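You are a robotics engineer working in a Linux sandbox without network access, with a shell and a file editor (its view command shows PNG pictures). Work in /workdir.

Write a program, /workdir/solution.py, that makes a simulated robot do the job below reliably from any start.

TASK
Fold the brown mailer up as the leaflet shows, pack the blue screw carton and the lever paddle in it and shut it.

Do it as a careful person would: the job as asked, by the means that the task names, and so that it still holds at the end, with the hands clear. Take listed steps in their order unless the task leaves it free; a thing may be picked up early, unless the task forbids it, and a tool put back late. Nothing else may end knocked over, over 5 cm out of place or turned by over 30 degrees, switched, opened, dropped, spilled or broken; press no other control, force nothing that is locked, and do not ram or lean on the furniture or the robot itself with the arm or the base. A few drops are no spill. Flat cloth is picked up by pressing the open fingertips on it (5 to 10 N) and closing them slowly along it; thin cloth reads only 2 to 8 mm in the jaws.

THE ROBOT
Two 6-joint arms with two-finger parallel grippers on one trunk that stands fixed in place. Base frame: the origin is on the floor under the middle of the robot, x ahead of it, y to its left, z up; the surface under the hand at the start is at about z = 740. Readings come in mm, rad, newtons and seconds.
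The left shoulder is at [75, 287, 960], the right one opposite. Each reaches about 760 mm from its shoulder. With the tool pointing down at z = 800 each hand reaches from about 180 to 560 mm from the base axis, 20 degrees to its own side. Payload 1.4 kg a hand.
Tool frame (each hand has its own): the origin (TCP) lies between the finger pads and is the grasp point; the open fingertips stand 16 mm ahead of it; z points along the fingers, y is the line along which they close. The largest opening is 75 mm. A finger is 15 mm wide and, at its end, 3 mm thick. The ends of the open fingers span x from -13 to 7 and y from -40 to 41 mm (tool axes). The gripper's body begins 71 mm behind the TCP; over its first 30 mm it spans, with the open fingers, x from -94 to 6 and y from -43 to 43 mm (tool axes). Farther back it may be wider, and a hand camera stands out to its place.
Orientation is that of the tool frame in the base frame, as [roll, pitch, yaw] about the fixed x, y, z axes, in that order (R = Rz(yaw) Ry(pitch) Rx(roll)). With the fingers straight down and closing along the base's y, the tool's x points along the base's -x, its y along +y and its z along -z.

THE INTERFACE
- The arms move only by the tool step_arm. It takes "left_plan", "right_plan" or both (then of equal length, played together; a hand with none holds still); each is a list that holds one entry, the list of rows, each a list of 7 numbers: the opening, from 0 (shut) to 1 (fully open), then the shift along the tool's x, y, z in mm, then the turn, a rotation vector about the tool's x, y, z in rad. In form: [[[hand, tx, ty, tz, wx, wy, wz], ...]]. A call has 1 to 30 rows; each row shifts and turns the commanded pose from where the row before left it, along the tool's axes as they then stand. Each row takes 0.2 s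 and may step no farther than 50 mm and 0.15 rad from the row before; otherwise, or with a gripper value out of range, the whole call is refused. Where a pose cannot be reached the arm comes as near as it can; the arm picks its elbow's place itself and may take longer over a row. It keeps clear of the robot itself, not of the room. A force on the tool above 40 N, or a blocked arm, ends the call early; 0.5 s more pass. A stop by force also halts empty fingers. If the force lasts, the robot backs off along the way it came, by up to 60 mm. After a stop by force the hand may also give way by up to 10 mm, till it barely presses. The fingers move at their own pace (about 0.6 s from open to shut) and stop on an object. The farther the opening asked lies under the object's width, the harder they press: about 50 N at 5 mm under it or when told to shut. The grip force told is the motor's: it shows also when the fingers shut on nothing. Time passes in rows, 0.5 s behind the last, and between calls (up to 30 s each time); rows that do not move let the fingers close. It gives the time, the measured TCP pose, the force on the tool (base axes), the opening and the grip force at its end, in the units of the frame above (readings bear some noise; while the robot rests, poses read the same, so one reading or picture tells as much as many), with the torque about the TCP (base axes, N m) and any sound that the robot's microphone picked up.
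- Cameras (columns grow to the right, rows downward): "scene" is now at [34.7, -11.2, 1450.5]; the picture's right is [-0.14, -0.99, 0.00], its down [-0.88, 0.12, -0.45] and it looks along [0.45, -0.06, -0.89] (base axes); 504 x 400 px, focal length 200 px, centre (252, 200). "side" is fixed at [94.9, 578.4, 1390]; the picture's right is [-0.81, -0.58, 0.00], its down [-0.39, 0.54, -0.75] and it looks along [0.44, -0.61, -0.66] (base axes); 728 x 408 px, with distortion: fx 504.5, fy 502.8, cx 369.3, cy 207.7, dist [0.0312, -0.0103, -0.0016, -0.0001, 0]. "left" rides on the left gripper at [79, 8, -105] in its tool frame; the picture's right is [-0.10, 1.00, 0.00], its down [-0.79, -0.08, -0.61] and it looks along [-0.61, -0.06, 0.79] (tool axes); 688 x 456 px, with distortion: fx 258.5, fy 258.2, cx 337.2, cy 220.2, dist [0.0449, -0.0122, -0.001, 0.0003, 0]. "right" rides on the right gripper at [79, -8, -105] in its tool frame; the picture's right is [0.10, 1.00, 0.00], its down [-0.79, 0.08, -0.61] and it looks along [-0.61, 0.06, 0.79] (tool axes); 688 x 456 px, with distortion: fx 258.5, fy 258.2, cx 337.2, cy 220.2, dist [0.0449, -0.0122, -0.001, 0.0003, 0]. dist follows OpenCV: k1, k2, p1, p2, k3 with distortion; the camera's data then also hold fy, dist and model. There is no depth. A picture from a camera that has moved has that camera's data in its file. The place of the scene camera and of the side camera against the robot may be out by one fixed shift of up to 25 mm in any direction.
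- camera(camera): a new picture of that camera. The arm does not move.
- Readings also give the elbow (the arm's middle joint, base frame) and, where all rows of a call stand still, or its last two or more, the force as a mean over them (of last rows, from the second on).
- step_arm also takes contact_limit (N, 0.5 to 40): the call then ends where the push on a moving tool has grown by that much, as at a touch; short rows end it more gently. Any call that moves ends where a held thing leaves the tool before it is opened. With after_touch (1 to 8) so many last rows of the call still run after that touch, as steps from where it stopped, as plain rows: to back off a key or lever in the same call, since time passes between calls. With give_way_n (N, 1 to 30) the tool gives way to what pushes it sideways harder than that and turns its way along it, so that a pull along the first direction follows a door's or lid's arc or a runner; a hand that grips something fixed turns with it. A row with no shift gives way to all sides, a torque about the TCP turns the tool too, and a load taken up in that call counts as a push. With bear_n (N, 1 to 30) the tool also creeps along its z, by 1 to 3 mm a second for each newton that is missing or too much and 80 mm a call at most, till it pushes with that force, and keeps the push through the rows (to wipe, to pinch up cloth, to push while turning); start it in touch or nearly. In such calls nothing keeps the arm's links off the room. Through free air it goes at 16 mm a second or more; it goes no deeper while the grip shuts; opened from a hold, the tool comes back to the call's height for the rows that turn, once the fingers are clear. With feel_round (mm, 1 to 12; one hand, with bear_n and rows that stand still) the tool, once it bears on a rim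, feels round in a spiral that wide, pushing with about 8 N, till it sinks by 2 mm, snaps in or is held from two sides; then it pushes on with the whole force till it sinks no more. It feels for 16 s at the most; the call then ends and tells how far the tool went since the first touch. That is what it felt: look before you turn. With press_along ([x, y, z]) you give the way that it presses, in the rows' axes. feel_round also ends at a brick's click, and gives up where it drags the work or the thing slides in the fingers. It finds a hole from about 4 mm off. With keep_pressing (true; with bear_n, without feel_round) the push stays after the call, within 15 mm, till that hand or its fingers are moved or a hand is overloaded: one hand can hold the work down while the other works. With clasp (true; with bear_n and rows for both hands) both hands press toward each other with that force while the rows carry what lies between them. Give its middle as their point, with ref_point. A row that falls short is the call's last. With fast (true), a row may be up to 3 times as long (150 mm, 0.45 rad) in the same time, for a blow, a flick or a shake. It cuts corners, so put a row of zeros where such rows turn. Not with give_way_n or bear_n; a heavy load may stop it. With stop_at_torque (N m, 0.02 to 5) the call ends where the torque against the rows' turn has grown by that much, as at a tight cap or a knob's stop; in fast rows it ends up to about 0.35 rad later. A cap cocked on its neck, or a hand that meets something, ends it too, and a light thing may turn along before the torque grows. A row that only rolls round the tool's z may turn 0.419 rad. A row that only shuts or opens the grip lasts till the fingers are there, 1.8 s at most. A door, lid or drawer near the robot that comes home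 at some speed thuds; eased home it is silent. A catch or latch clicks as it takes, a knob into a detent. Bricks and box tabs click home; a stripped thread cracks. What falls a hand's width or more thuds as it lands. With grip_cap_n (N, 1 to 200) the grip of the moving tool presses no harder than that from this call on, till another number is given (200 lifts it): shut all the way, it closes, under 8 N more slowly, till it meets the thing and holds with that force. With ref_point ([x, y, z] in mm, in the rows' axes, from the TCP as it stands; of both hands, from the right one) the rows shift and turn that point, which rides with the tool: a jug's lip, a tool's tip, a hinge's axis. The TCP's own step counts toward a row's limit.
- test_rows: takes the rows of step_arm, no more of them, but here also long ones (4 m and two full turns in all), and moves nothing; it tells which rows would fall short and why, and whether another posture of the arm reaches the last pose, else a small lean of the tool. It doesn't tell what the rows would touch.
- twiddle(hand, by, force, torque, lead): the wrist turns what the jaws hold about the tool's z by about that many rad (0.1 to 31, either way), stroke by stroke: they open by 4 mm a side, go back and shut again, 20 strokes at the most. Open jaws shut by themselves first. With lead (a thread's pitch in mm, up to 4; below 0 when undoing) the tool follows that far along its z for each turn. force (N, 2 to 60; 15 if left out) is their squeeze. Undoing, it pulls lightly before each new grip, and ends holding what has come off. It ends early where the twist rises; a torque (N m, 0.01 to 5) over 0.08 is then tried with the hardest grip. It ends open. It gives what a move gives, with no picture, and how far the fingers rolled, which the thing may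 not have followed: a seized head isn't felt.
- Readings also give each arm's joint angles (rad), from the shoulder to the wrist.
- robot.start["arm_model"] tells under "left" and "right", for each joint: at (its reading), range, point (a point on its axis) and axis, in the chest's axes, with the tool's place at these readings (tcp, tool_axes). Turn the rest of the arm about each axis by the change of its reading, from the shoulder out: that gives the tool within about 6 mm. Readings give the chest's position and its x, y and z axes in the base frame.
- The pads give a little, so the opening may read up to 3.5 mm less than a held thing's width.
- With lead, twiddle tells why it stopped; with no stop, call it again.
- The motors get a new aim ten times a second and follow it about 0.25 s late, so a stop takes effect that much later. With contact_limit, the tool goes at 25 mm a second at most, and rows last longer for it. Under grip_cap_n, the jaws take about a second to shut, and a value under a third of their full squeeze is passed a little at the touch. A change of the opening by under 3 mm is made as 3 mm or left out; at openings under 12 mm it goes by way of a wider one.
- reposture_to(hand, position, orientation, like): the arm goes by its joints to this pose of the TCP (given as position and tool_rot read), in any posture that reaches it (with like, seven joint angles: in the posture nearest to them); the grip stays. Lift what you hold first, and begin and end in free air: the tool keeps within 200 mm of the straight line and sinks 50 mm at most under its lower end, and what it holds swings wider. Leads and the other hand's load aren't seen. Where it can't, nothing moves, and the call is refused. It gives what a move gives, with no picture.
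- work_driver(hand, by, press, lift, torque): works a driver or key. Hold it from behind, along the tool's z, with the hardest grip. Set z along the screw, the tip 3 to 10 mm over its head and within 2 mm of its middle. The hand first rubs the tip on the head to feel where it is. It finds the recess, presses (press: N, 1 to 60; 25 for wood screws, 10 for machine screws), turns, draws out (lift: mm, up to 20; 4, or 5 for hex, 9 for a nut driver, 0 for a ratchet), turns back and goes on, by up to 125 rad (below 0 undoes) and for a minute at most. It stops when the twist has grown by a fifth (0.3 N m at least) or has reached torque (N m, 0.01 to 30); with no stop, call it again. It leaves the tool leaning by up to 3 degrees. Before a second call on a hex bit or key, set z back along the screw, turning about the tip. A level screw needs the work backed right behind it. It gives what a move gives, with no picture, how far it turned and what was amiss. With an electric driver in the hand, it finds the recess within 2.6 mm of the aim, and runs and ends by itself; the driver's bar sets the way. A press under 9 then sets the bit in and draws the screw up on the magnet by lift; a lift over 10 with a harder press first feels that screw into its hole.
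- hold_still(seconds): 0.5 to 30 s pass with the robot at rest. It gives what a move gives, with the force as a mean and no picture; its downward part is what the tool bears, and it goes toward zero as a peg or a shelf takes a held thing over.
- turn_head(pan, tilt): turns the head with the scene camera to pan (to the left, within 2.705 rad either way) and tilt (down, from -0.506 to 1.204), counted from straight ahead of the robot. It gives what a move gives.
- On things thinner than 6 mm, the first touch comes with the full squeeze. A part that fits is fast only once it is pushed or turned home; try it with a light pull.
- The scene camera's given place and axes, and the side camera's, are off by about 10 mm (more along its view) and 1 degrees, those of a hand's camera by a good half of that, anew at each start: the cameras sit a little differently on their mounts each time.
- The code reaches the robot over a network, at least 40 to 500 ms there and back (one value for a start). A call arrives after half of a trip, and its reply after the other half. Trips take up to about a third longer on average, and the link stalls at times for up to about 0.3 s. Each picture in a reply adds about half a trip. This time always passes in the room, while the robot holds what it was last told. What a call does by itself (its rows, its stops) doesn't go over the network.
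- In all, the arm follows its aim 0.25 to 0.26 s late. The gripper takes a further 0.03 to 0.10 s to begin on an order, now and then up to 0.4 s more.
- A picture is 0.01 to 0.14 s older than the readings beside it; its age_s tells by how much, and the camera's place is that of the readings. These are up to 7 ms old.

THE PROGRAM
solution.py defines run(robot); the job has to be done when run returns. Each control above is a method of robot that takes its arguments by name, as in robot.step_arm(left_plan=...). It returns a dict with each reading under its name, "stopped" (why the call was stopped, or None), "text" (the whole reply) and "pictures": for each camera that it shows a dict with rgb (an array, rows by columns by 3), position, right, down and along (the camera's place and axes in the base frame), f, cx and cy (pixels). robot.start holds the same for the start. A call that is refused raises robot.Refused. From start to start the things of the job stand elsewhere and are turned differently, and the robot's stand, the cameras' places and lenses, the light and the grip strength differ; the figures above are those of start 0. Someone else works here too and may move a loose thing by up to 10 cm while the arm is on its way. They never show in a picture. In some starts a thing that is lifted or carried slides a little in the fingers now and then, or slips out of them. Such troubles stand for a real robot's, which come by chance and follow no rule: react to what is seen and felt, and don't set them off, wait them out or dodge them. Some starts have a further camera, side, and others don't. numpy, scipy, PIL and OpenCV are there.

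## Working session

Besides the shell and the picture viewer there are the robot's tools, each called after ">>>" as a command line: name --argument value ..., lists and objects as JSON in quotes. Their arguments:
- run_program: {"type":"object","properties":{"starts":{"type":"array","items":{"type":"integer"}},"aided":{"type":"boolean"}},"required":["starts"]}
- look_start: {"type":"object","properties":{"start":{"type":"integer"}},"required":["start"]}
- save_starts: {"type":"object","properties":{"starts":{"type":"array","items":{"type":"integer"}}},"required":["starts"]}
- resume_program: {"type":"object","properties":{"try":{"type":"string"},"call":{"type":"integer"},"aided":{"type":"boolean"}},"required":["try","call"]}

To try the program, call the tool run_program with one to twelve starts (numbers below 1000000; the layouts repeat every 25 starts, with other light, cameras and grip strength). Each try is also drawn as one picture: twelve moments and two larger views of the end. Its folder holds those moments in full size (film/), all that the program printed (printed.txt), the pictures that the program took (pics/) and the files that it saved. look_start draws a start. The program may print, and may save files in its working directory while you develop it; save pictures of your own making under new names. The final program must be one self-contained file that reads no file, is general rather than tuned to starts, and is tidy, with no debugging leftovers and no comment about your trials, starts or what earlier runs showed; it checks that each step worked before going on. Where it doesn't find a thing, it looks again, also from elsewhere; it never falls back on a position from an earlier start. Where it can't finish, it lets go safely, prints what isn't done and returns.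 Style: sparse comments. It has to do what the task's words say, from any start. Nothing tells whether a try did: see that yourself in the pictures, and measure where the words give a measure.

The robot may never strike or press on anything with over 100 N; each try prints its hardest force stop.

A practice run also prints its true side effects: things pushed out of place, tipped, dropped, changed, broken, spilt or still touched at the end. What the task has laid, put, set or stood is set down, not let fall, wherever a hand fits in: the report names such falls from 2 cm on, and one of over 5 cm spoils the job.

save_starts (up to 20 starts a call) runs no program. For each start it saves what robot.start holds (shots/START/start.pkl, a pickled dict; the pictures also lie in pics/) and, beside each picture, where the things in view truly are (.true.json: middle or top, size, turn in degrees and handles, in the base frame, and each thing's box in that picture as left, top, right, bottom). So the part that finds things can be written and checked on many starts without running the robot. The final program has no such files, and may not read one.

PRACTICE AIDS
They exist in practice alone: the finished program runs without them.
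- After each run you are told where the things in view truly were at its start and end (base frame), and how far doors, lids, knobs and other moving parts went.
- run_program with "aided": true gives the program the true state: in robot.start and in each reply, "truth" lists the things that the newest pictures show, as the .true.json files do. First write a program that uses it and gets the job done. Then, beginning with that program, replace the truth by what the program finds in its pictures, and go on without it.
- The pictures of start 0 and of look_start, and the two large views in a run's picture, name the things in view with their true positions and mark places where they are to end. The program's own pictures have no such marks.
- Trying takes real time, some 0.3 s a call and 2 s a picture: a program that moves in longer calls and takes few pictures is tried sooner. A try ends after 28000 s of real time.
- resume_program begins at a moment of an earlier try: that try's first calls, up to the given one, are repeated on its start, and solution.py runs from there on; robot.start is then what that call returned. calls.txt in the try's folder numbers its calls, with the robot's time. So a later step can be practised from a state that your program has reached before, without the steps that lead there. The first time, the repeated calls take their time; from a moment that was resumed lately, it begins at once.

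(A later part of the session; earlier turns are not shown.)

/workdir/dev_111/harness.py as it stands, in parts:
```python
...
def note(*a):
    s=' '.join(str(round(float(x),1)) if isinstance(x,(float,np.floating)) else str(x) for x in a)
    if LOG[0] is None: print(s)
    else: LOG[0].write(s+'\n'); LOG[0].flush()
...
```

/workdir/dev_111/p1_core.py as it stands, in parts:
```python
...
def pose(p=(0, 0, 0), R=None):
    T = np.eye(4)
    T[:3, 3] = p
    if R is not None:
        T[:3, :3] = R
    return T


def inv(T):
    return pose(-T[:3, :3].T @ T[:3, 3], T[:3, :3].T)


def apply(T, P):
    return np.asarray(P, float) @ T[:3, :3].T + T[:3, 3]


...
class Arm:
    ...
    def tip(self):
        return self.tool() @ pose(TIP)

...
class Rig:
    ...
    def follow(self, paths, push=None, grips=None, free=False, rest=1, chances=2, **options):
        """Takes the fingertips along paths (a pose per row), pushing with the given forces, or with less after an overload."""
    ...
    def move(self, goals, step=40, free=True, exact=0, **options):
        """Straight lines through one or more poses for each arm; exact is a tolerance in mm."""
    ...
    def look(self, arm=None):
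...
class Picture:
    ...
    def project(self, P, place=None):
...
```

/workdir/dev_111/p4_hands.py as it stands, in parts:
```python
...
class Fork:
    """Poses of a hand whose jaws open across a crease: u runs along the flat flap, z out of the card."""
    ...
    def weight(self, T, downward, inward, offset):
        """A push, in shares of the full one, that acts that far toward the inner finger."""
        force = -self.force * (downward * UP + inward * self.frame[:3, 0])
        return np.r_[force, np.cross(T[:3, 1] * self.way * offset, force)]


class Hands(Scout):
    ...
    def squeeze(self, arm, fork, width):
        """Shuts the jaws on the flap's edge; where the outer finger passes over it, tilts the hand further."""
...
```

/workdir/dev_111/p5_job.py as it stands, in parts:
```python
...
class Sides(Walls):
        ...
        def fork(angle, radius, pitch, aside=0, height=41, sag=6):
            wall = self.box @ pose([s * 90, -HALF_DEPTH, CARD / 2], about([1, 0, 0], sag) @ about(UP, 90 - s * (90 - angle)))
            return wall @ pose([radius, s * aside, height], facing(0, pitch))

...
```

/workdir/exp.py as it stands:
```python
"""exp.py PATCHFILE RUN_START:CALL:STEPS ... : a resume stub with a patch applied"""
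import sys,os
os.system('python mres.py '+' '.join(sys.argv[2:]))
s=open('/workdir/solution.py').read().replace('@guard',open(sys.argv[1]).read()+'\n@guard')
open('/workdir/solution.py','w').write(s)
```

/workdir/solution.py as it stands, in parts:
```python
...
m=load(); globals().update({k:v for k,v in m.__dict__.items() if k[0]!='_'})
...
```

View /workdir/runs/112_start76/sheet0.jpg

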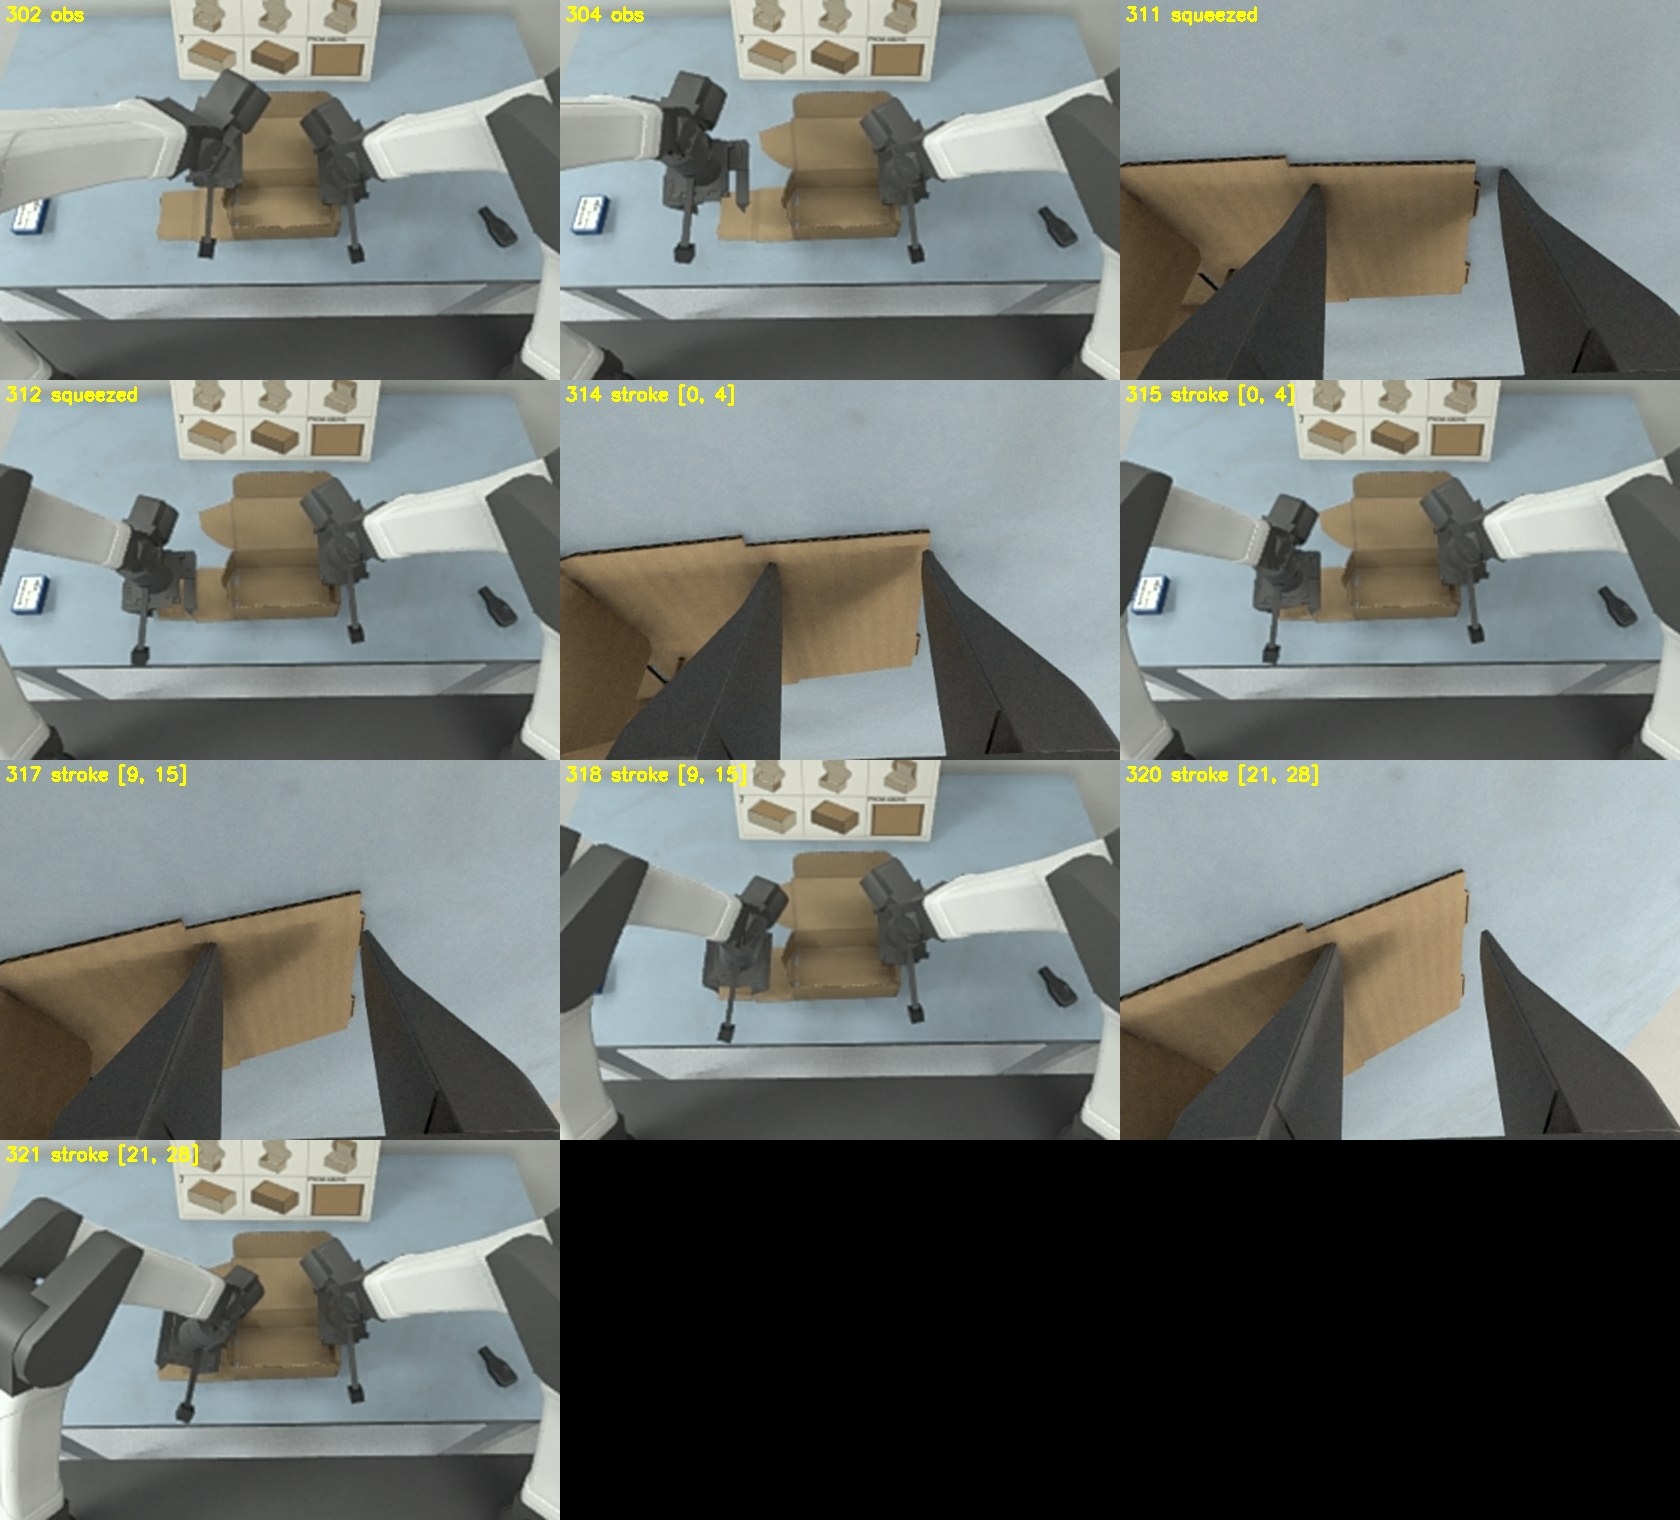

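```bash
cd /workdir && cat > /tmp/pa.py <<'E'
import numpy as np, cv2
def plant(self, arm, fork, u):
    raised=m.raised
    def show(tag):
        dbg(tag,arm,fork.frame)
        p=self.look(arm); im=np.ascontiguousarray(p.rgb).copy()
        for uu in (0,65.3):
            P=m.apply(fork.frame,np.array([[uu,y,1.5] for y in np.linspace(-25,80,30)]))
            for q in p.project(P): cv2.circle(im,tuple(int(v) for v in q),1,(255,0,0),-1)
        for s in (1,-1):
            q=p.project(m.apply(arm.tip(),[0,s*arm.opening/2,0])); cv2.circle(im,tuple(int(v) for v in q),2,(0,255,0),-1)
        SHOTS.append((tag,im,'left'))
    T = fork(u, fork.floor, -2.3, 75)
    self.move({arm: raised(T, 6)}, step=15, free=False, exact=1.5)
    show('above')
    self.follow({arm: [raised(T, h) for h in (3, 0, 0)]}, push={arm: [fork.weight(T, f, 0, 0) for f in (0.05, 0.25, 0.55)]})
    show('down')
    for _ in range(2):
        self.follow({arm: [arm.tip()]}, push={arm: fork.weight(T, 1, 0.1, 22)})
        show('weight')
    f=m.Fork(arm, arm.tip() @ m.inv(T) @ fork.frame @ m.pose([u, 0, 0]), fork.way, fork.pitch)
    self.squeeze(arm,f,65.3-u-2)
    show('squeezed')
    note(arm.cal)
    raise SystemExit
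m.Hands.plant=plant
E
python exp.py /tmp/pa.py 111_76:294:11-11; sed -n 1,129p dev/p1_core.py | sed -n 1,130p
```

```text
{557.2: ((111, 294, 'start76'), 11.0, 11.0)}
"""Folds the roll-end mailer, packs the screw carton and the lever paddle, and shuts the lid."""
import re
from collections import namedtuple
from contextlib import suppress

import cv2
import numpy as np
from scipy.optimize import least_squares
from scipy.spatial.transform import Rotation

TABLE = 740.0
CARD = 3.0
JOINTS = [0, 1, 3, 4, 5, 6]
STIFFNESS = np.array([80, 80, 80, 10, 10, 10.0])
TIP = np.array([1.5, 0, 16.0])
BENT_ELBOW = 0.9  # with a straighter elbow the joints' friction reads as a large force
PLATFORM = (170, 890)  # how far ahead and how high the robot's platform stands
UP = np.array([0, 0, 1.0])


class Failed(Exception):
    pass


class Stopped(Failed):
    """A hand pressed too hard, or fell short of its aim."""

    def __init__(self, why, rows_left):
        super().__init__(why)
        self.short, self.cramped, self.rows_left = "reach" in why, "body" in why, rows_left


# ---------------------------------------------------------------- geometry

def turn(v):
    return Rotation.from_rotvec(v).as_matrix()


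def turn_of(R):
    return Rotation.from_matrix(R).as_rotvec()


def about(axis, degrees):
    return turn(np.radians(degrees) * np.asarray(axis, float))


def pose(p=(0, 0, 0), R=None):
    T = np.eye(4)
    T[:3, 3] = p
    if R is not None:
        T[:3, :3] = R
    return T


def inv(T):
    return pose(-T[:3, :3].T @ T[:3, 3], T[:3, :3].T)


def apply(T, P):
    return np.asarray(P, float) @ T[:3, :3].T + T[:3, 3]


def nudge(x):
    return pose(x[:3], turn(np.asarray(x[3:6]) / 1000))


def flat(x, y, yaw):
    return pose([x, y, TABLE], about(UP, yaw))


def yaw_of(T):
    return np.degrees(np.arctan2(T[1, 0], T[0, 0]))


def wrap(degrees):
    return (degrees + 180) % 360 - 180


def facing(heading=0, pitch=0, roll=0):
    """Fingers down, camera looking along heading; pitch swings them that way, roll to its left."""
    return about(UP, heading) @ about([1, 0, 0], roll) @ about([0, -1, 0], pitch) @ np.diag([-1.0, 1, -1])


def raised(T, dz):
    return pose(T[:3, 3] + dz * UP, T[:3, :3])


def between(A, B, t):
    R = A[:3, :3] @ turn(turn_of(A[:3, :3].T @ B[:3, :3]) * t)
    return pose(A[:3, 3] + (B[:3, 3] - A[:3, 3]) * t, R)


def gap(A, B):
    return np.linalg.norm(A[:3, 3] - B[:3, 3]), np.linalg.norm(turn_of(A[:3, :3].T @ B[:3, :3]))


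def moved(A, B):
    distance, angle = gap(A, B)
    return distance + 120 * angle


def unit(v):
    v = np.asarray(v, float)
    return v / (np.linalg.norm(v, axis=-1, keepdims=True) + 1e-9)


# ---------------------------------------------------------------- arms

class Arm:
    """One arm: its kinematics, its calibration and its joint friction."""

    SPREAD = np.array([10, 10, 8, 15, 15, 15, 20, 30, 30, 45, 35, 25, 5, 5, 8, 12, 12, 12, 2, 1.5, 1.5])
    PRIOR = np.r_[np.zeros(18), 4, 1.5, 1.5]

    def __init__(self, name, start):
        self.name, self.side = name, 1 if name == "left" else -1
        model = start["arm_model"][name]
        chest = pose(start["chest position"], np.array(start["chest axes"]).T)
        self.zero = np.array(model["at"])[JOINTS]
        self.range = np.array(model["range"])[JOINTS]
        self.points = apply(chest, np.array(model["point"])[JOINTS])
        self.axes = unit(np.array(model["axis"])[JOINTS] @ chest[:3, :3].T)
        self.home = chest @ pose(model["tcp"], Rotation.from_matrix(np.array(model["tool_axes"]).T).as_matrix())
        self.mount = inv(self.home) @ Picture(start["pictures"][name]).place
        self.cal = self.PRIOR.copy()
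        self.q, self.aim = self.zero.copy(), self.zero.copy()
        self.sent = self.home.copy()
        self.drag = {1: np.array([6, 21, 12, 19, 19, 15.0]) / 1000, -1: np.array([-6, -26, -19, -19, -19, -15.0]) / 1000}
        self.grip, self.press = 1.0, 0
```

>>> resume_program --try "111_start76" --call 294 --aided true

```text
start 76: the program ran to its end; ended at 580 s after 21 calls; force stops 0; side effects: spares right side is still touched; spares right inner is still touched; spares left inner is still touched; picture: runs/113_start76/film.png
truly, at the start (base frame, mm): brown mailer middle [423.0, -30.0, 741.0], turned -71.0 degrees; blue screw carton middle [521.0, 347.0, 750.0], turned 57.0 degrees; brown mailer inside top [427.0, -29.0, 743.0], turned -71.0 degrees; lever paddle middle [348.0, -388.0, 748.0], turned -156.0 degrees; brown mailer left front ear middle [303.0, 49.0, 741.0], turned to -0.0 degrees (shut 90.0, open 0.0); brown mailer left wall top middle [370.0, 122.0, 741.0], turned to 0.0 degrees (shut 90.0, open 0.0); brown mailer left outer wall middle [382.0, 89.0, 741.0], turned to -0.0 degrees (shut 90.0, open 0.0); brown mailer left inner wall middle [358.0, 156.0, 741.0], turned to 0.0 degrees (shut 90.0, open 0.0); brown mailer right front ear middle [379.0, -168.0, 741.0], turned to -0.0 degrees (shut 90.0, open 0.0); brown mailer left back ear middle [468.0, 107.0, 741.0], turned to 0.0 degrees (shut 90.0, open 0.0); brown mailer front wall middle [340.0, -60.0, 741.0], turned to 0.0 degrees (shut 90.0, open 0.0); brown mailer right outer wall middle [465.0, -149.0, 741.0], turned to -0.0 degrees (shut 90.0, open 0.0); brown mailer back wall middle [508.0, -1.0, 741.0], turned to -0.0 degrees (shut 90.0,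 open 0.0); brown mailer right wall top middle [477.0, -183.0, 741.0], turned to 0.0 degrees (shut 90.0, open 0.0); brown mailer right inner wall middle [489.0, -216.0, 741.0], turned to 0.0 degrees (shut 90.0, open 0.0); brown mailer left lid wing middle [555.0, 128.0, 741.0], turned to 0.0 degrees (shut 90.0, open 0.0)
truly, at the end (base frame, mm): brown mailer middle [384.0, 0.0, 742.0], turned -88.0 degrees; blue screw carton middle [381.0, 461.0, 750.0], turned 1.0 degrees; brown mailer inside top [388.0, 0.0, 743.0], turned -88.0 degrees; lever paddle middle [348.0, -388.0, 748.0], turned -156.0 degrees; brown mailer right inner wall middle [388.0, -87.0, 775.0], turned to 93.9 degrees (shut 90.0, open 0.0); brown mailer right outer wall middle [388.0, -93.0, 774.0], turned to 89.9 degrees (shut 90.0, open 0.0); brown mailer right wall top middle [388.0, -90.0, 807.0], turned to 86.5 degrees (shut 90.0, open 0.0); brown mailer right front ear middle [355.0, -91.0, 773.0], turned to 89.5 degrees (shut 90.0, open 0.0); brown mailer right back ear middle [419.0, -89.0, 773.0], turned to 89.5 degrees (shut 90.0, open 0.0); brown mailer left inner wall middle [377.0, 197.0, 741.0], turned to 0.3 degrees (shut 90.0, open 0.0); brown mailer left wall top middle [378.0, 162.0, 741.0], turned to -0.2 degrees (shut 90.0, open 0.0); brown mailer left outer wall middle [380.0, 126.0, 742.0], turned to -0.0 degrees (shut 90.0, open 0.0); brown mailer front wall middle [327.0, -2.0, 774.0], turned to 88.1 degrees (shut 90.0, open 0.0); brown mailer right lid wing middle [464.0, -103.0, 858.0], turned to 0.1 degrees (shut 90.0, open 0.0); brown mailer back wall middle [441.0, 2.0, 774.0], turned to 90.3 degrees (shut 90.0, open 0.0); brown mailer left front ear middle [348.0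, 94.0, 773.0], turned to 76.7 degrees (shut 90.0, open 0.0)
truly, parts that move: brown mailer left front ear turns from 90 (shut) to 0 (open) degrees: -0 at the start, -0 to 76.7 on the way, 76.7 at the end; brown mailer left wall top turns from 90 (shut) to 0 (open) degrees: 0 at the start, -0.2 to 0 on the way, -0.2 at the end; brown mailer left outer wall turns from 90 (shut) to 0 (open) degrees: -0 at the start, -0 to 0.3 on the way, -0 at the end; brown mailer left inner wall turns from 90 (shut) to 0 (open) degrees: 0 at the start, 0 to 0.3 on the way, 0.3 at the end; brown mailer right front ear turns from 90 (shut) to 0 (open) degrees: -0 at the start, -0 to 89.5 on the way, 89.5 at the end; brown mailer left back ear turns from 90 (shut) to 0 (open) degrees: 0 at the start, 0 to 67.7 on the way, 67.7 at the end; brown mailer front wall turns from 90 (shut) to 0 (open) degrees: 0 at the start, 0 to 88.1 on the way, 88.1 at the end; brown mailer right outer wall turns from 90 (shut) to 0 (open) degrees: -0 at the start, -0 to 89.9 on the way, 89.9 at the end
```

```bash
cd /workdir && cat runs/113_start76/log.txt | cut -c1-200; python - <<'E'
import cv2
a=cv2.imread('/workdir/runs/113_start76/sheet0.jpg'); cv2.imwrite('/workdir/v/a.jpg',a[380:])
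E
```

```text
STEP 11
== roll the left side call 294 t 557.2
#297 pinched side wall | box -0 -1 1 | back=90 front=88 Lbe=68 Lfe=77 lid=-21 Rbe=90 Rinner=94 Router=90 Rwall top=87 | tip 89 -1 30 off -0 -1 -0 F 4 -3 -6 o9 g30
#298 slid | box 1 -4 2 |  | tip 89 -3 30 off -1 -3 -0 F -2 1 -6 o9 g30
#302 obs err [-0.9  1. ] 0.1 moved [-0.2 -3.5] 1.9 share 48  | 
#304 obs err [-0.4  0.9] -0.0 moved [ 0.6 -0.1] -0.1 share 72  | 
lift 14 25
#306 above | box 0 -1 0 |  | tip 33 -0 7 off 1 -0 -0 F -5 -11 -6 o75 g0
#308 down | box 0 -1 0 |  | tip 40 15 -6 off 7 15 -8 F -2 -2 -17 o75 g0
#310 weight | box 0 -1 0 |  | tip 42 19 -7 off 2 4 -1 F -4 -1 -30 o75 g0
#312 weight | box 0 -1 0 |  | tip 42 19 -7 off 0 -0 0 F -3 2 -29 o75 g0
squeeze -2.5 70.0
#314 squeezed | box 0 -1 0 |  | tip 39 17 -7 off 0 -2 1 F -10 -7 -29 o70 g9
[ -2.6  -1.6  -6.2  -9.1  -8.4   5.8  -4.4 -11.2 -15.4 -19.8  -9.7   7.5  -3.6  -0.9   7.9  -7.2  -0.5  -8.5   0.7  -3.1  -1.4]
== end call 315 t 579.8
real s 32.9 {'step_arm': array([14., 27., 23.]), 'camera': array([7., 4., 0.])}
```

View /workdir/v/a.jpg

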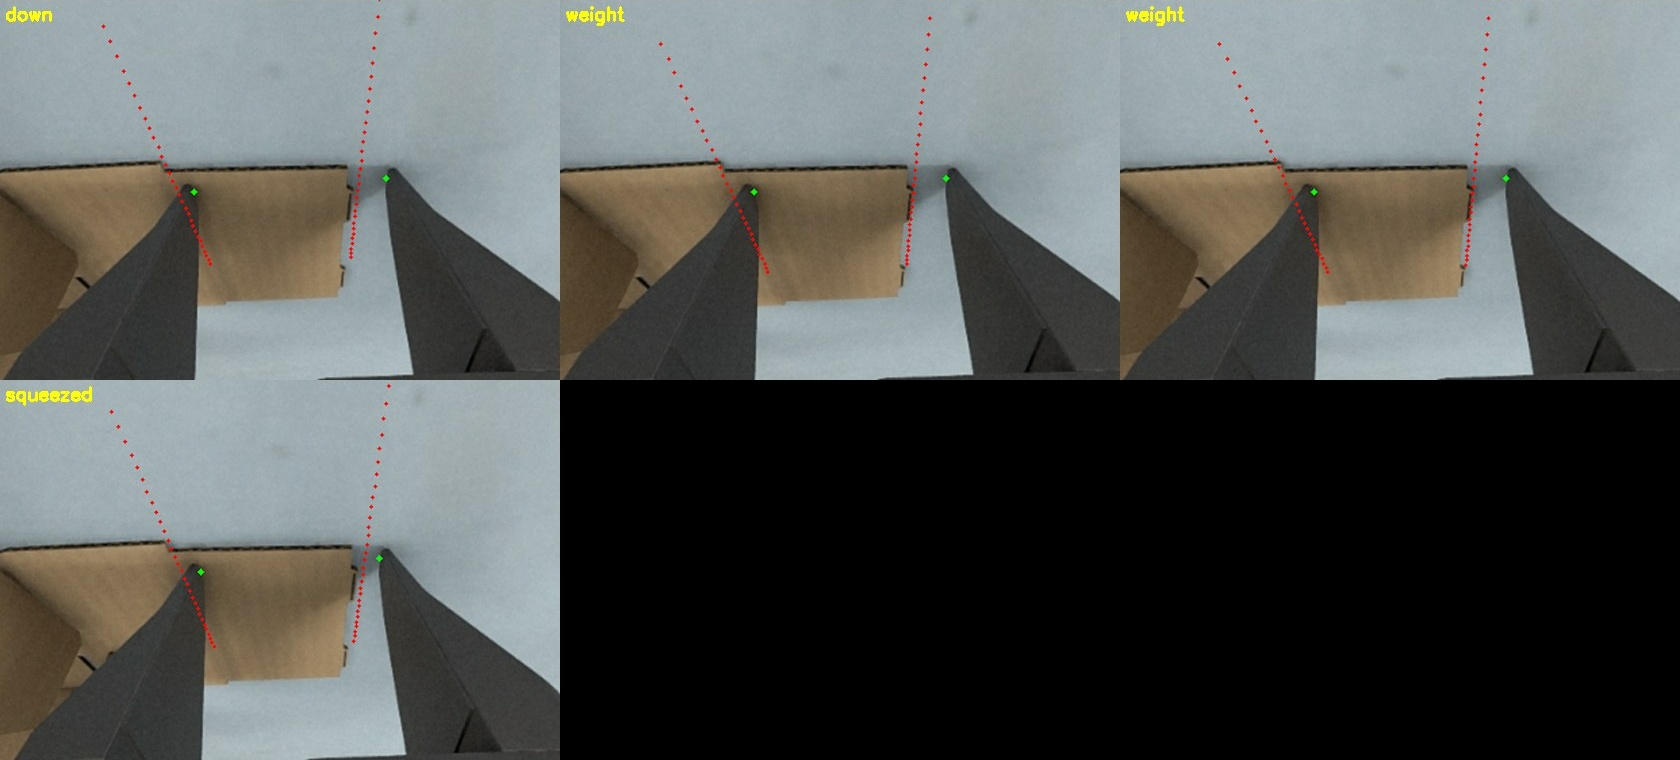

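```bash
cd /workdir && cat dev/p3_scout.py; grep -n "def calibrate" -A48 dev/p2_see.py
```

```text
# ---------------------------------------------------------------- keeping track

# Where a hand looks from: the spot it looks at, its height, and the swing, lean and sway of its fingers.
STATIONS = [(-60, 110, 150, 0, 0, 0), (-40, 60, 110, 50, 5, -20), (0, 30, 130, 95, 10, 10), (0, -40, 70, 30, 25, 15),
            (-70, 0, 100, -20, -10, -10), (-30, 30, 140, -60, 10, 15), (20, 90, 90, -95, 20, -10), (-40, 120, 60, -20, 30, 0),
            (-90, 20, 60, -50, 5, 15)]


class Scout(Rig):
    """Knows where the mailer is and how its creases stand, and calibrates the arms and the scene camera on it."""

    def __init__(self, robot):
        super().__init__(robot)
        self.box = self.eye = self.edge = self.sides = None
        self.angles, self.slack = {}, set()
        self.tips, self.empty, self.places, self.phantoms = {}, {}, {}, []

    def at(self, x, y, z, heading=0, pitch=0, roll=0):
        """A fingertip pose in the box's frame; heading counts from the direction of the lid."""
        return self.box @ pose([x, y, z], facing(90 + heading, pitch, roll))

    def slant(self, spot, azimuth=0, lean=0, heading=0):
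        """A fingertip pose in the box's frame, the fingers leant toward azimuth; both angles count left from the lid's way."""
        toward = about(UP, 90 + azimuth)
        return self.box @ pose(spot, toward @ about([0, -1, 0], lean) @ toward.T @ facing(90 + heading))

    def hinge(self, name, along=0):
        return self.box @ folded(self.angles)[PANELS[name][0]] @ CREASES[name][0] @ pose([0, along, 0])

    def parked(self, arm):
        return pose([270, arm.side * 450, 960], facing(arm.side * 10))

    def park(self, *arms):
        self.travel({arm: [arm.above(arm.goal, max(150, arm.goal[2, 3] - TABLE)), self.parked(arm)] for arm in arms or self.arms})

    def scene(self):
        picture = self.look()
        if self.eye is not None:
            picture.place = self.eye
        return picture

    def find_blank(self):
        self.park()
        for pan, tilt in ((0, 1.1), (0.25, 1.0), (-0.25, 1.0)):
            self.take(self.robot.turn_head(pan=pan, tilt=tilt))
            picture = self.look()
            blank = search_blank(picture)
            if blank is not None:
                self.box = fit_mailer([picture], blank, {}, {}, 20, [0]).box
                return True

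    def observe(self, loose=None, hands=()):
        """Updates the mailer's place and the loose creases, given with how many degrees each may be off; tells how far it had moved."""
        pictures, before = [self.scene(), *map(self.look, hands)], self.box
        free = {**dict.fromkeys(self.slack, 8), **(loose or {})}
        fits = [fit_mailer(pictures, *scan_mailer(pictures, self.box, self.angles, free, shift), free, 8, [0] + [1.5] * len(hands))
                for shift in (0.1, 6, 35)]
        fit = max(fits, key=lambda f: f.share - moved(before, f.box) / 2000)
        report(self, pictures, fit, loose)
        if fit.share < 0.2:
            if min(gap(arm.goal, self.box)[0] for arm in self.arms) < 300:  # an arm hides it
                return 0
            raise Failed("the mailer is not in sight")
        self.box = fit.box
        self.angles.update({name: fit.angles[name] for name in loose or ()})
        return moved(before, self.box)

    def viewpoint(self, arm, target, height, swing, lean, sway):
        """A pose from which the hand's camera sees the target above its own fingers."""
        spot = target + height * UP
        for _ in range(4):
            T = arm.leaning(spot, arm.bearing(spot) + arm.side * swing, lean, arm.side * sway)
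            camera = T @ pose(-TIP) @ arm.mount
            ray = camera[:3, :3] @ [0, -0.3, 1]
            spot = spot + 0.8 * (target - camera[:3, 3] - ray * (target[2] - camera[2, 3]) / ray[2])
            spot[0] = max(spot[0], 280)
        return T

    def survey(self, arm):
        """One hand looks at the flat blank from several sides."""
        middle, pictures = apply(self.box, [0, 50, 0]), []
        for dx, dy, *station in STATIONS:
            with suppress(Failed):  # a picture from wherever the hand has got to serves as well
                self.travel({arm: self.viewpoint(arm, middle + [dx, arm.side * dy, 0], *station)}, grips={arm: [1]})
            pictures.append(self.look(arm))
        self.park(arm)
        starts, views = [self.box @ pose([x, y, 0]) for x in (-60, -30, 0, 30, 60) for y in (-60, -30, 0, 30, 60)], []
        blank = max((fit_mailer(pictures[:1], B, {}, {}, 20, [0], (30, 20, 12, 8, 4)) for B in starts), key=lambda f: f.share).box
        for picture in pictures:
            fit = fit_mailer([picture], blank, {}, {}, 0, [15], (30, 20, 12, 8, 4, 3, 3))
            if fit.share > 0.25:
                views.append((picture, inv(blank) @ fit.cameras[0], fit.covariance[3:, 3:]))
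        self.tips[arm] = fingertip_pixels(pictures)
        return views

    def calibrate(self):
        views = self.survey(self.left) + self.survey(self.right)
        if self.observe() > 3 or len(views) < 14 or any(tips is None for tips in self.tips.values()):
            return False
        blank = calibrate(self.arms, views, self.tips, self.box)
        note("calibration", *(np.round(a.cal, 1) for a in self.arms))
        picture = self.look()
        picture.place = blank @ inv(self.box) @ picture.place
        self.eye = picture.place = fit_mailer([picture], blank, {}, {}, 0, [12]).cameras[0]
        self.box, (self.edge, self.sides) = blank, table_edges(picture)
        for arm in self.arms:
            arm.goal = arm.tip()
        return True

    def find_item(self, item):
        """Looks for an item on the table: from the head, unless that has misled it there before, then from each hand."""
        self.park()
        bounds = (self.edge - 10, self.edge + 500), (-self.sides[-1], self.sides[1])
        place = search_item(self.scene(), item, *bounds)
        if place is not None and any(gap(place, phantom)[0] < 25 for phantom in self.phantoms):
            place = None
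        for arm in sorted(self.arms, key=lambda arm: -arm.side * self.places.get(item.name, self.box)[1, 3]):
            for x, y in ((150, 500), (320, 380), (200, 150)):
                if place is None:
                    target = np.array([self.edge + x, arm.side * y, TABLE])
                    self.travel({arm: self.viewpoint(arm, target, 260, 0, 10, 0)}, grips={arm: [1]})
                    place = search_item(self.look(arm), item, *bounds)
                    self.park(arm)
        if place is None:
            raise Failed(f"the {item.name} is not in sight")
        self.places[item.name] = place
        return place
298:def calibrate(arms, views, tips, blank):
299-    """Fits both arms' errors to hand pictures of the blank, and gives the blank's place.
300-
301-    A view is a picture, the camera's place in the blank's frame, and the covariance of that place.
302-    """
303-    size = len(Arm.PRIOR)
304-    floor = np.diag(np.array([0.6, 0.6, 0.6, 3, 3, 3]) ** 2)
305-    weights = [np.linalg.cholesky(np.linalg.inv(covariance + floor)).T for _, _, covariance in views]
306-
307-    def split(x):
308-        cals = {arm: x[i * size:(i + 1) * size] for i, arm in enumerate(arms)}
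309-        return cals, blank @ pose([x[-3], x[-2], 0], about(UP, x[-1] / 3))
310-
311-    def errors(x):
312-        cals, origin = split(x)
313-        out = []
314-        for (picture, place, _), weight in zip(views, weights):
315-            D = inv(origin @ place) @ picture.arm.camera(picture.q, picture.lag, cals[picture.arm])
316-            out.append(weight @ np.r_[D[:3, 3], 1000 * turn_of(D[:3, :3])])
317-        for arm, cal in cals.items():
318-            picture = next(view[0] for view in views if view[0].arm is arm)
319-            seen = picture.project([[5, -39.3, 14.8], [5, 39.3, 14.8]], arm.mount @ nudge(cal[12:18]))
320-            out += [(seen - tips[arm]).ravel() / 0.5, (cal - Arm.PRIOR) / Arm.SPREAD]
321-        return np.concatenate(out)
322-
323-    fit = least_squares(errors, np.r_[arms[0].cal, arms[1].cal, np.zeros(3)], loss="soft_l1", f_scale=2.0, max_nfev=15)
324-    cals, origin = split(fit.x)
325-    for arm in arms:
326-        arm.cal = cals[arm]
327-    return origin
```

```bash
cd /workdir && sed -n 470,852p dev/p5_job.py
```

```text
        """How this hand takes the item across its width, or None; a choice is a skew, a pitch and a roll."""
        for skew, pitch, roll in choices:
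            for flip in sorted((0, 180), key=lambda a: abs(wrap(yaw_of(place) + a - arm.bearing(place[:3, 3])))):
                toward = np.sign(wrap(arm.bearing(place[:3, 3]) - yaw_of(place) - flip))
                T = place @ pose([item.hold, 0, 5 + 0.3 * roll], facing(flip + toward * skew, pitch, toward * roll))
                if arm.reaches(T, self.berth) and arm.reaches(raised(T, 25), self.berth):
                    return T

    def pick(self, item, place, choices):
        """Looks again from just above the item and takes it; gives the hand and its pose in the item's frame."""
        arm = self.arm_at(np.sign(place[1, 3]))
        for _ in range(4):
            T = self.grasp_pose(arm, item, place, choices)
            if T is None:
                raise Failed(f"the {item.name} is out of reach")
            in_view = T @ pose([-110 * max(0, T[2, 0]), 0, 0])
            self.travel({arm: arm.above(in_view, 80)}, grips={arm: [1]}, grip_cap_n=200)
            before, (x, y) = place, place[:2, 3]
            place = search_item(self.look(arm), item, (x - 110, x + 110), (y - 110, y + 110))
            if place is None:
                self.phantoms.append(before)
                raise Failed(f"the {item.name} is no longer where it was")
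            if gap(before, place)[0] < 14:
                break
        T = self.grasp_pose(arm, item, place, choices)
        if T is None:
            raise Failed(f"the {item.name} is out of reach")
        try:
            self.move({arm: raised(T, 24)}, step=18, exact=2.5)
            self.move({arm: T}, step=8, free=False)
        except Stopped as stop:
            self.berth += 10 * stop.short
            raise
        self.pinch(arm, item.squeeze, item.name, 12, item.width + 12)
        self.taken = arm, T
        return arm, inv(place) @ arm.tip()

    def carry(self, arm, poses):
        if arm.goal[2, 3] < TABLE + 20:
            self.move({arm: raised(arm.goal, 18)}, step=9, free=False, carrying=True)
        self.travel({arm: poses}, carrying=True)

    def put(self, arm, T, over):
        """Carries the held item low through the poses in over, sets it down at T and lets go."""
        self.carry(arm, over)
        self.move({arm: raised(T, 25)}, step=18, free=False, exact=3, carrying=True)
        self.follow({arm: [raised(T, h) for h in (17, 10, 5, 2, 0)]}, rest=2)
        dbg('set', arm, None)
        self.taken = None
        self.let_go(arm, min(1, (arm.opening + 14) / 75), 95)

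    def put_back(self):
        """Returns an item that is still in the jaws to where it was taken from."""
        if self.taken:
            (arm, T), self.taken = self.taken, None
            self.jaws({arm: 0})
            if arm.opening > 12:
                clear = [arm.above(arm.goal, 95), arm.above(T, 95)] if gap(arm.goal, self.box)[0] < 170 else []
                self.put(arm, T, clear + [raised(T, 28)])

    def swept(self):
        """Points of the table that the mailer or the hands will pass over while it is folded."""
        turned, square = self.turned(self.lid_side()), self.square()
        body = EDGE_POINTS[EDGE_POINTS[:, 1] < 130]
        shares = np.linspace(0, 1, 10)
        return np.concatenate([apply(between(self.box, turned, t), EDGE_POINTS[::3]) for t in shares]
                              + [apply(between(turned, square, t), body[::3]) for t in shares]
                              + [square[:3, 3] + np.mgrid[-70:81:15, -300:301:15, 0:1].reshape(3, -1).T])

    def clear_away(self, item):
        """Moves an item that lies in the way, or is awkward to reach, to the side."""
        place, swept = self.find_item(item), self.swept()
        side = np.sign(place[1, 3])

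        def room(P):
            return np.linalg.norm(swept - P[:3, 3], axis=1).min()

        def handy(P, least):
            return room(P) > least and abs(P[1, 3]) > 300 and self.grasp_pose(self.arm_at(side), item, P, PLAIN) is not None

        if handy(place, 55):
            return True
        spots = [flat(x, side * y, 0) for x in np.arange(max(330, self.edge + 70), self.edge + 400, 20)
                 for y in np.arange(min(460, self.sides[side] - 65), 250, -20)]
        spot = next(P for P in sorted(spots, key=lambda P: (-min(room(P), 75), np.hypot(P[0, 3] - 400, abs(P[1, 3]) - 460))) if handy(P, 0))
        arm, grip = self.pick(item, place, PLAIN + SLANTED)
        goals = [spot @ pose(R=about(UP, a)) @ grip for a in range(0, 360, 15)]
        goal = min(filter(arm.reaches, goals), key=lambda G: abs(yaw_of(G @ inv(pose(R=facing())))))
        self.put(arm, goal, [raised(goal, 28)])
        return handy(self.find_item(item), 50)

    def pack(self, item):
        least = self.empty.setdefault(item.name, self.filled()) + 450
        if self.filled() < least:
            place = self.find_item(item)
            if gap(place, self.box)[0] < 70:
                return True
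            if self.grasp_pose(self.arm_at(np.sign(place[1, 3])), item, place, PLAIN) is None:
                self.clear_away(item)
                place = self.find_item(item)
            arm, grip = self.pick(item, place, PLAIN)
            slot = min((pose([item.slot, 13, CARD], about(UP, a)) @ grip for a in (90, -90)),
                       key=lambda G: gap(self.box @ G, self.at(0, 0, 0))[1])

            def beside(distance, height):
                return self.box @ pose([-arm.side * distance, -10, height], slot[:3, :3])

            # The hand turns well away from the standing lid.
            outward = max(0, 330 - arm.side * (arm.goal[1, 3] - self.box[1, 3]))
            self.carry(arm, [arm.near(pose([0, arm.side * outward, 18]) @ arm.goal), beside(320, 28)])
            self.observe()
            self.put(arm, self.box @ slot, [beside(200, 28), beside(200, 90), raised(self.box @ slot, 85)])
            self.park(arm)
            self.observe()
        return self.filled() > least

    def filled(self):
        """How much of the mailer's floor is covered by something other than card (mm²)."""
        x, y = self.box[:2, 3]
        view = TopView(self.scene(), TABLE + 18, (x - 100, x + 100), (y - 100, y + 100), 2)
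        inside = np.all(np.abs(apply(inv(self.box), view.points)[..., :2]) < (76, 48), -1)
        area = 4 * (inside & (view.tone < -0.25)).sum()
        note('filled', area)
        return area


PLAIN = [(0, pitch, roll) for pitch in (30, 20) for roll in (0, 6, 12)]
SLANTED = [(0, 8, 12), (15, 32, 12), (0, 42, 12), (15, 42, 15), (30, 42, 15), (0, 0, 0), (0, -14, 0), (0, -25, 0), (0, -34, 0), (20, -30, 0)]


# ---------------------------------------------------------------- the lid

class Job(Packer):
    def wing_fork(self, arm, along, pitch):
        s = -arm.side
        return Fork(arm, self.hinge(("wing", s), s * along), s, pitch)

    def take_lid(self, arm):
        """Pinches the lid and its flat wing from the side, which stands the lid upright."""
        self.angles["lid"] = 0
        fork = self.wing_fork(arm, -28, -20)
        self.travel({arm: arm.near(fork(76, 16, -90, 75, along=10))}, grips={arm: [1]}, grip_cap_n=200)
        self.move({arm: fork(-17, 16, -90, 75)}, step=18, exact=2.5)
        dbg('astride', arm, fork.frame)
        widths = (66, 57, 48, 39, 30, 21, 12)
        self.follow({arm: [fork(-17, min(16, w / 2), -90, w) for w in widths]}, grips={arm: [w / 75 for w in widths]}, rest=0)
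        self.pinch(arm, 30, "lid")
        self.slide(arm, self.square())
        arm.grasp = inv(self.lid()) @ arm.tip()

    def lid(self, angle=None):
        return self.box @ folded(self.angles if angle is None else {"back": 90, "lid": angle})["lid"]

    def swing_lid(self, arms, angle, weight=8):
        """Turns the lid to this angle by the hands that hold it."""
        steps = np.linspace(self.angles["lid"], angle, 3 + int(abs(angle - self.angles["lid"]) / 6))[1:]
        self.follow({arm: [self.lid(a) @ arm.grasp for a in steps] for arm in arms}, push={arm: down(weight) for arm in arms}, rest=2)
        self.angles = {**self.angles, "lid": angle}
        dbg('swung', arms[0], None)

    def fold_flap(self, arm, crease, start, end, stiffness, wing=None):
        """One finger pushes a flap of the lid round its crease, while the other passes behind the lid."""
        def station(angle, radius, width=56, push=1.0):
            c, s = np.cos(np.radians(angle)), np.sin(np.radians(angle))
            force = push * np.clip(20 + angle, 0, 29 + 0.4 * angle) * stiffness / radius
            return radius * c, radius * s, np.interp(angle, (0, 100), (-78, -90)), width, crease.pitch, 0, -s * force, c * force

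        angle, radius, push = start - 26, 47, 1.0
        first = station(angle, radius, push=0)
        outside = crease(first[0] + 34, *first[1:4])
        self.travel({arm: [arm.near(outside @ pose([0, 0, -30])), outside]}, grips={arm: [56 / 75]}, grip_cap_n=200)
        self.move({arm: crease(*first[:4])}, step=18, exact=2.5)
        for _ in range(9):
            goal = min(angle + 34, end)
            self.trace([crease], [station(angle, radius, push=push), station(goal, np.interp(goal, (0, 120), (46, 36)), push=push)], step=9)
            if wing:  # the mailer twists under the push
                self.angles[wing], local = goal, inv(self.box) @ crease.frame
                self.observe({wing: 15})
                crease.frame = self.box @ local
            u, _, z = apply(inv(crease.frame), arm.tip()[:3, 3]) + [0, 0, 28]
            before, angle, radius = angle, np.degrees(np.arctan2(z, u)), np.hypot(u, z)
            dbg(f'arc {angle:.0f} {radius:.0f} {push:.1f}', arm, crease.frame)
            push += 0.4 * (angle < before + 16)
            if goal == end and angle > end - 12:
                return station(angle, radius)
        raise Failed("a flap of the lid does not fold")

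    def fold_tuck(self, arm):
        crease = Fork(arm, self.hinge("tuck", -25), 1, 20)
        self.fold_flap(arm, crease, 22, 118, 2.5)
        self.leave_flap(arm, crease, 56)

    def fold_wing(self, arm, along):
        """Folds this hand's wing well in and keeps it between the jaws, against the lid."""
        crease = self.wing_fork(arm, along, -17)
        self.flatten_wings([crease], self.fold_flap(arm, crease, 0, 118, 1.7, ("wing", -arm.side)))

    def flatten_wings(self, forks, *stations):
        self.trace(forks, [*stations, (-21, 28, -90, 31, -17, 0, -1.5, -1), (-24, 16, -90, 18, -17, 0, -1, 0),
                           (-24, 7, -90, 9, -17, 0, 0, 0)], step=8)
        for fork in forks:
            self.pinch(fork.arm, 22, "folded wing", 3.3, 12)
            fork.arm.grasp = inv(self.lid()) @ fork.arm.goal
            self.angles["wing", -fork.arm.side] = 172

    def leave_wing(self, arm, width=30):
        self.leave_flap(arm, self.wing_fork(arm, 0, -17), width)
        self.angles["wing", -arm.side] = WING_REST

    def take_wings(self):
        """Takes the lid again by both folded wings at once, so that the two pushes cancel."""
        self.angles.update({("wing", 1): WING_REST, ("wing", -1): WING_REST})
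        self.observe({"lid": 15, "tuck": 10})
        forks, start = [self.wing_fork(arm, 4, -17) for arm in self.arms], (50, 27, -90, 50, -17, 0, 0, 0)
        self.travel({fork.arm: [fork.arm.near(fork(u, *start[1:6])) for u in (90, 50)] for fork in forks},
                    grips={arm: [50 / 75] for arm in self.arms}, grip_cap_n=200)
        dbg('beside', self.left, forks[0].frame)
        self.flatten_wings(forks, start, (0, 27, -90, 50, -17, 0, -1, 0), (-14, 28, -90, 44, -17, 0, -2.5, -0.5))
        self.bear(self.left, 8)
        self.leave_wing(self.right)
        self.park(self.right)

    def ridge(self, arm, elevation):
        return Fork(arm, self.lid(90 - elevation) @ CREASES["tuck"][0] @ pose([0, -30, 0]), 1, 15)

    def shut_lid(self, arm, holder):
        """Leads the tuck flap in behind the front wall and presses the lid home."""
        crease = self.ridge(arm, 47)
        T = crease(*RIDGE[0][:6])
        self.travel({arm: [arm.near(arm.goal @ pose([0, 0, -30])), arm.eased(self.slant([150, 0, 200], 70, 45, 90)), arm.near(T @ pose([0, 0, -35]))]},
                    grips={arm: [RIDGE[0][3] / 75]}, grip_cap_n=200)
        self.move({arm: T}, step=15, exact=2)
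        dbg('astride', arm, crease.frame)
        self.trace([crease], RIDGE[:3], step=8)
        dbg('ridge', arm, crease.frame)
        self.trace([crease], RIDGE[2:], step=8, rest=2)
        dbg('ridge', arm, crease.frame)
        elevations = [e for e in range(44, 24, -3) if holder.reaches(self.lid(90 - e) @ holder.grasp)] or [47]
        forks = [self.ridge(arm, e) for e in elevations]
        self.follow({arm: [fork(*RIDGE[-1][:6]) for fork in forks], holder: [self.lid(90 - e) @ holder.grasp for e in elevations]},
                    push={arm: [-4 * fork.frame[:3, 0] - 1.5 * UP for fork in forks], holder: -4 * UP})
        self.angles["lid"] = 90 - elevations[-1]
        dbg(f'lowered {elevations[-1]}', holder, None)
        self.leave_wing(holder, 17)
        self.travel({holder: [holder.near(holder.goal @ pose([0, 0, -30])), self.parked(holder)]})
        dbg('holder gone', arm, None)
        self.follow({arm: [self.ridge(arm, e)(*RIDGE[-1][:6]) for e in range(elevations[-1] - 2, 17, -3)]}, push={arm: down(2.5)})
        dbg('entered', arm, None)
        T = arm.tip()
        finger = np.array([0, np.sign(T[:3, 1] @ self.box[:3, 1]), 0])
        spot, upright = apply(T, finger * arm.opening / 2), self.at(0, 0, 0, 90, 15, -6)

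        def on_finger(rows):
            path, pushes = [], []
            for place, width, share, weight in rows:
                R = between(T, upright, share)[:3, :3]
                force = -weight * (UP + 0.3 * (place[2] > TABLE + 72) * self.box[:3, 1])
                path.append(pose(place - R @ finger * width / 2, R))
                pushes.append(np.r_[force, np.cross(R @ finger * width / 2, force)])
            self.follow({arm: path}, push={arm: pushes}, grips={arm: [row[1] / 75 for row in rows]})
            dbg(f'on finger {np.round(apply(inv(self.box), apply(arm.tip(), finger * arm.opening / 2)))} {np.round(apply(inv(self.box), place))}', arm, None)

        on_finger([(spot, w, share, 3.5) for w, share in ((38, 0.12), (41, 0.27), (44, 0.42), (47, 0.56))])
        on_finger([(spot, w, share, 3.5) for w, share in ((52, 0.7), (58, 0.85), (64, 1), (70, 1))])
        home = spot - 4 * self.box[:3, 1] + (TABLE + 70 - spot[2]) * UP
        on_finger([(spot + (home - spot) * t, 70, 1, 5 + 3 * t) for t in (0.25, 0.5, 0.75, 1)])
        for force in (10, 18):
            T = raised(arm.tip(), -2)
            self.follow({arm: [T]}, push={arm: np.r_[-force * UP, np.cross(T[:3, :3] @ finger * 35, -force * UP)]}, rest=2)
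            dbg('press', arm, None)
        self.release(arm, 70)

    def leave_flap(self, arm, fork, width=30):
        arm.press = 0
        T = arm.tip()
        self.follow({arm: [T] * 3}, grips={arm: [arm.grip, width / 75]}, grip_cap_n=200)
        self.follow({arm: [pose(T[:3, 3] + d * fork.frame[:3, 0], T[:3, :3]) for d in (6, 14, 24, 36, 50, 70)]})
        dbg('left', arm, fork.frame)

    def fold_lid_flaps(self):
        """Leaves the lid half shut in the left hand, with tuck flap and wings folded."""
        left, right = self.arms
        again = self.angles.get(("wing", -1), 0) > 100
        if again:
            self.take_wings()
        else:
            self.take_lid(left)
        self.swing_lid([left], 25)
        left.press = 10
        self.observe()
        self.fold_tuck(right)
        self.move({right: right.eased(self.slant([170, 20, 200], 80, 45, 90))})
        self.angles["tuck"] = 65
        if not again:
            self.swing_lid([left], -4)
            self.bear(left, 14)
            self.observe()
            self.fold_wing(right, -18)
            self.bear(right, 14)
            self.leave_flap(left, self.wing_fork(left, -28, -20))
            self.observe()
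            self.fold_wing(left, 4)
            self.leave_wing(right)
        self.slide(left, flat(475, 0, -93))  # nearer, the wrist could not follow the lid down
        self.observe()
        self.swing_lid([left], 43, 6)
        self.observe()
        return True

    def lid_angle(self):
        """Measures the lid from the side, where a gap shows best."""
        arm = self.right
        self.travel({arm: [arm.above(arm.goal, 200), arm.eased(self.at(300, -30, 160, 70, 30))]}, grips={arm: [1]})
        self.observe({"lid": 12, "tuck": 10}, [arm])
        return self.angles["lid"]

    def close(self):
        arm = self.right
        if self.angles["lid"] < 72:
            if self.left.opening > 12:
                self.fold_lid_flaps()
            self.shut_lid(arm, self.left)
            self.angles.update({"lid": 88, "tuck": 88})
        else:
            self.hold(arm, self.at(0, -30, 68, 0, 15), 20)
            self.release(arm, 70)
        shut = self.lid_angle() > 85.5
        self.park()
        return shut

    def let_all_go(self):
        with suppress(Failed):
            self.put_back()
        for arm in sorted(self.arms, key=lambda arm: arm.press):
            with suppress(Failed):
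                self.let_go(arm, min(1, arm.opening / 75 + 0.4), 110)
        for arm in self.arms:
            with suppress(Failed):
                self.park(arm)

    def ensure(self, what, step, *arguments):
        """Does a step again until it tells that it has worked."""
        for _ in range(5):
            mark(self, what)
            try:
                if step(*arguments):
                    return
            except Failed as error:
                note('FAILED', what, error)
                self.let_all_go()
                if self.eye is not None:
                    with suppress(Failed):
                        self.observe(dict.fromkeys(self.slack, 15))
        raise Failed(f"could not {what}")

    def steps(self):
        """The job in its order: what each step is called, what does it, and with what."""
        items = (CARTON, PADDLE)
        make_room = [(f"move the {item.name} aside", self.clear_away, item) for item in items] + [("move the mailer within reach", self.draw_near)]
        return [
            ("find the flat mailer", self.find_blank),
            ("calibrate the arms", self.calibrate),
            *make_room * 2,
            ("lift the front wall", self.stand_front),
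            ("turn the mailer sideways", self.turn_sideways),
            ("lift the tuck flap", self.lift_tuck),
            ("raise the back wall", self.raise_back),
            ("raise the front wall", self.raise_front),
            ("turn the mailer square", self.turn_square),
            *((f"fold the {arm.name} ears", self.fold_ears, arm) for arm in self.arms),
            ("roll the right side", self.close_right),
            ("roll the left side", self.close_left),
            *((f"pack the {item.name}", self.pack, item) for item in items),
            ("fold the wings and the tuck flap", self.fold_lid_flaps),
            ("shut the lid", self.close),
        ]


WING_REST = 103  # degrees that a wing springs back to once it has been folded flat

# The same for the front fingertip round the tuck flap's crease, with the other fingertip ending on the lid.
RIDGE = [(32, 33, -136, 60, 15, 0, 0, 0), (16, 42, -136, 64, 15, 0, -1, 0.5), (1, 42, -134, 61, 15, 0, -3, 0),
         (-12, 38, -129, 50, 15, 0, -4.5, -0.5), (-22, 31, -123, 38, 15, 0, -4.5, 0.5)]
```

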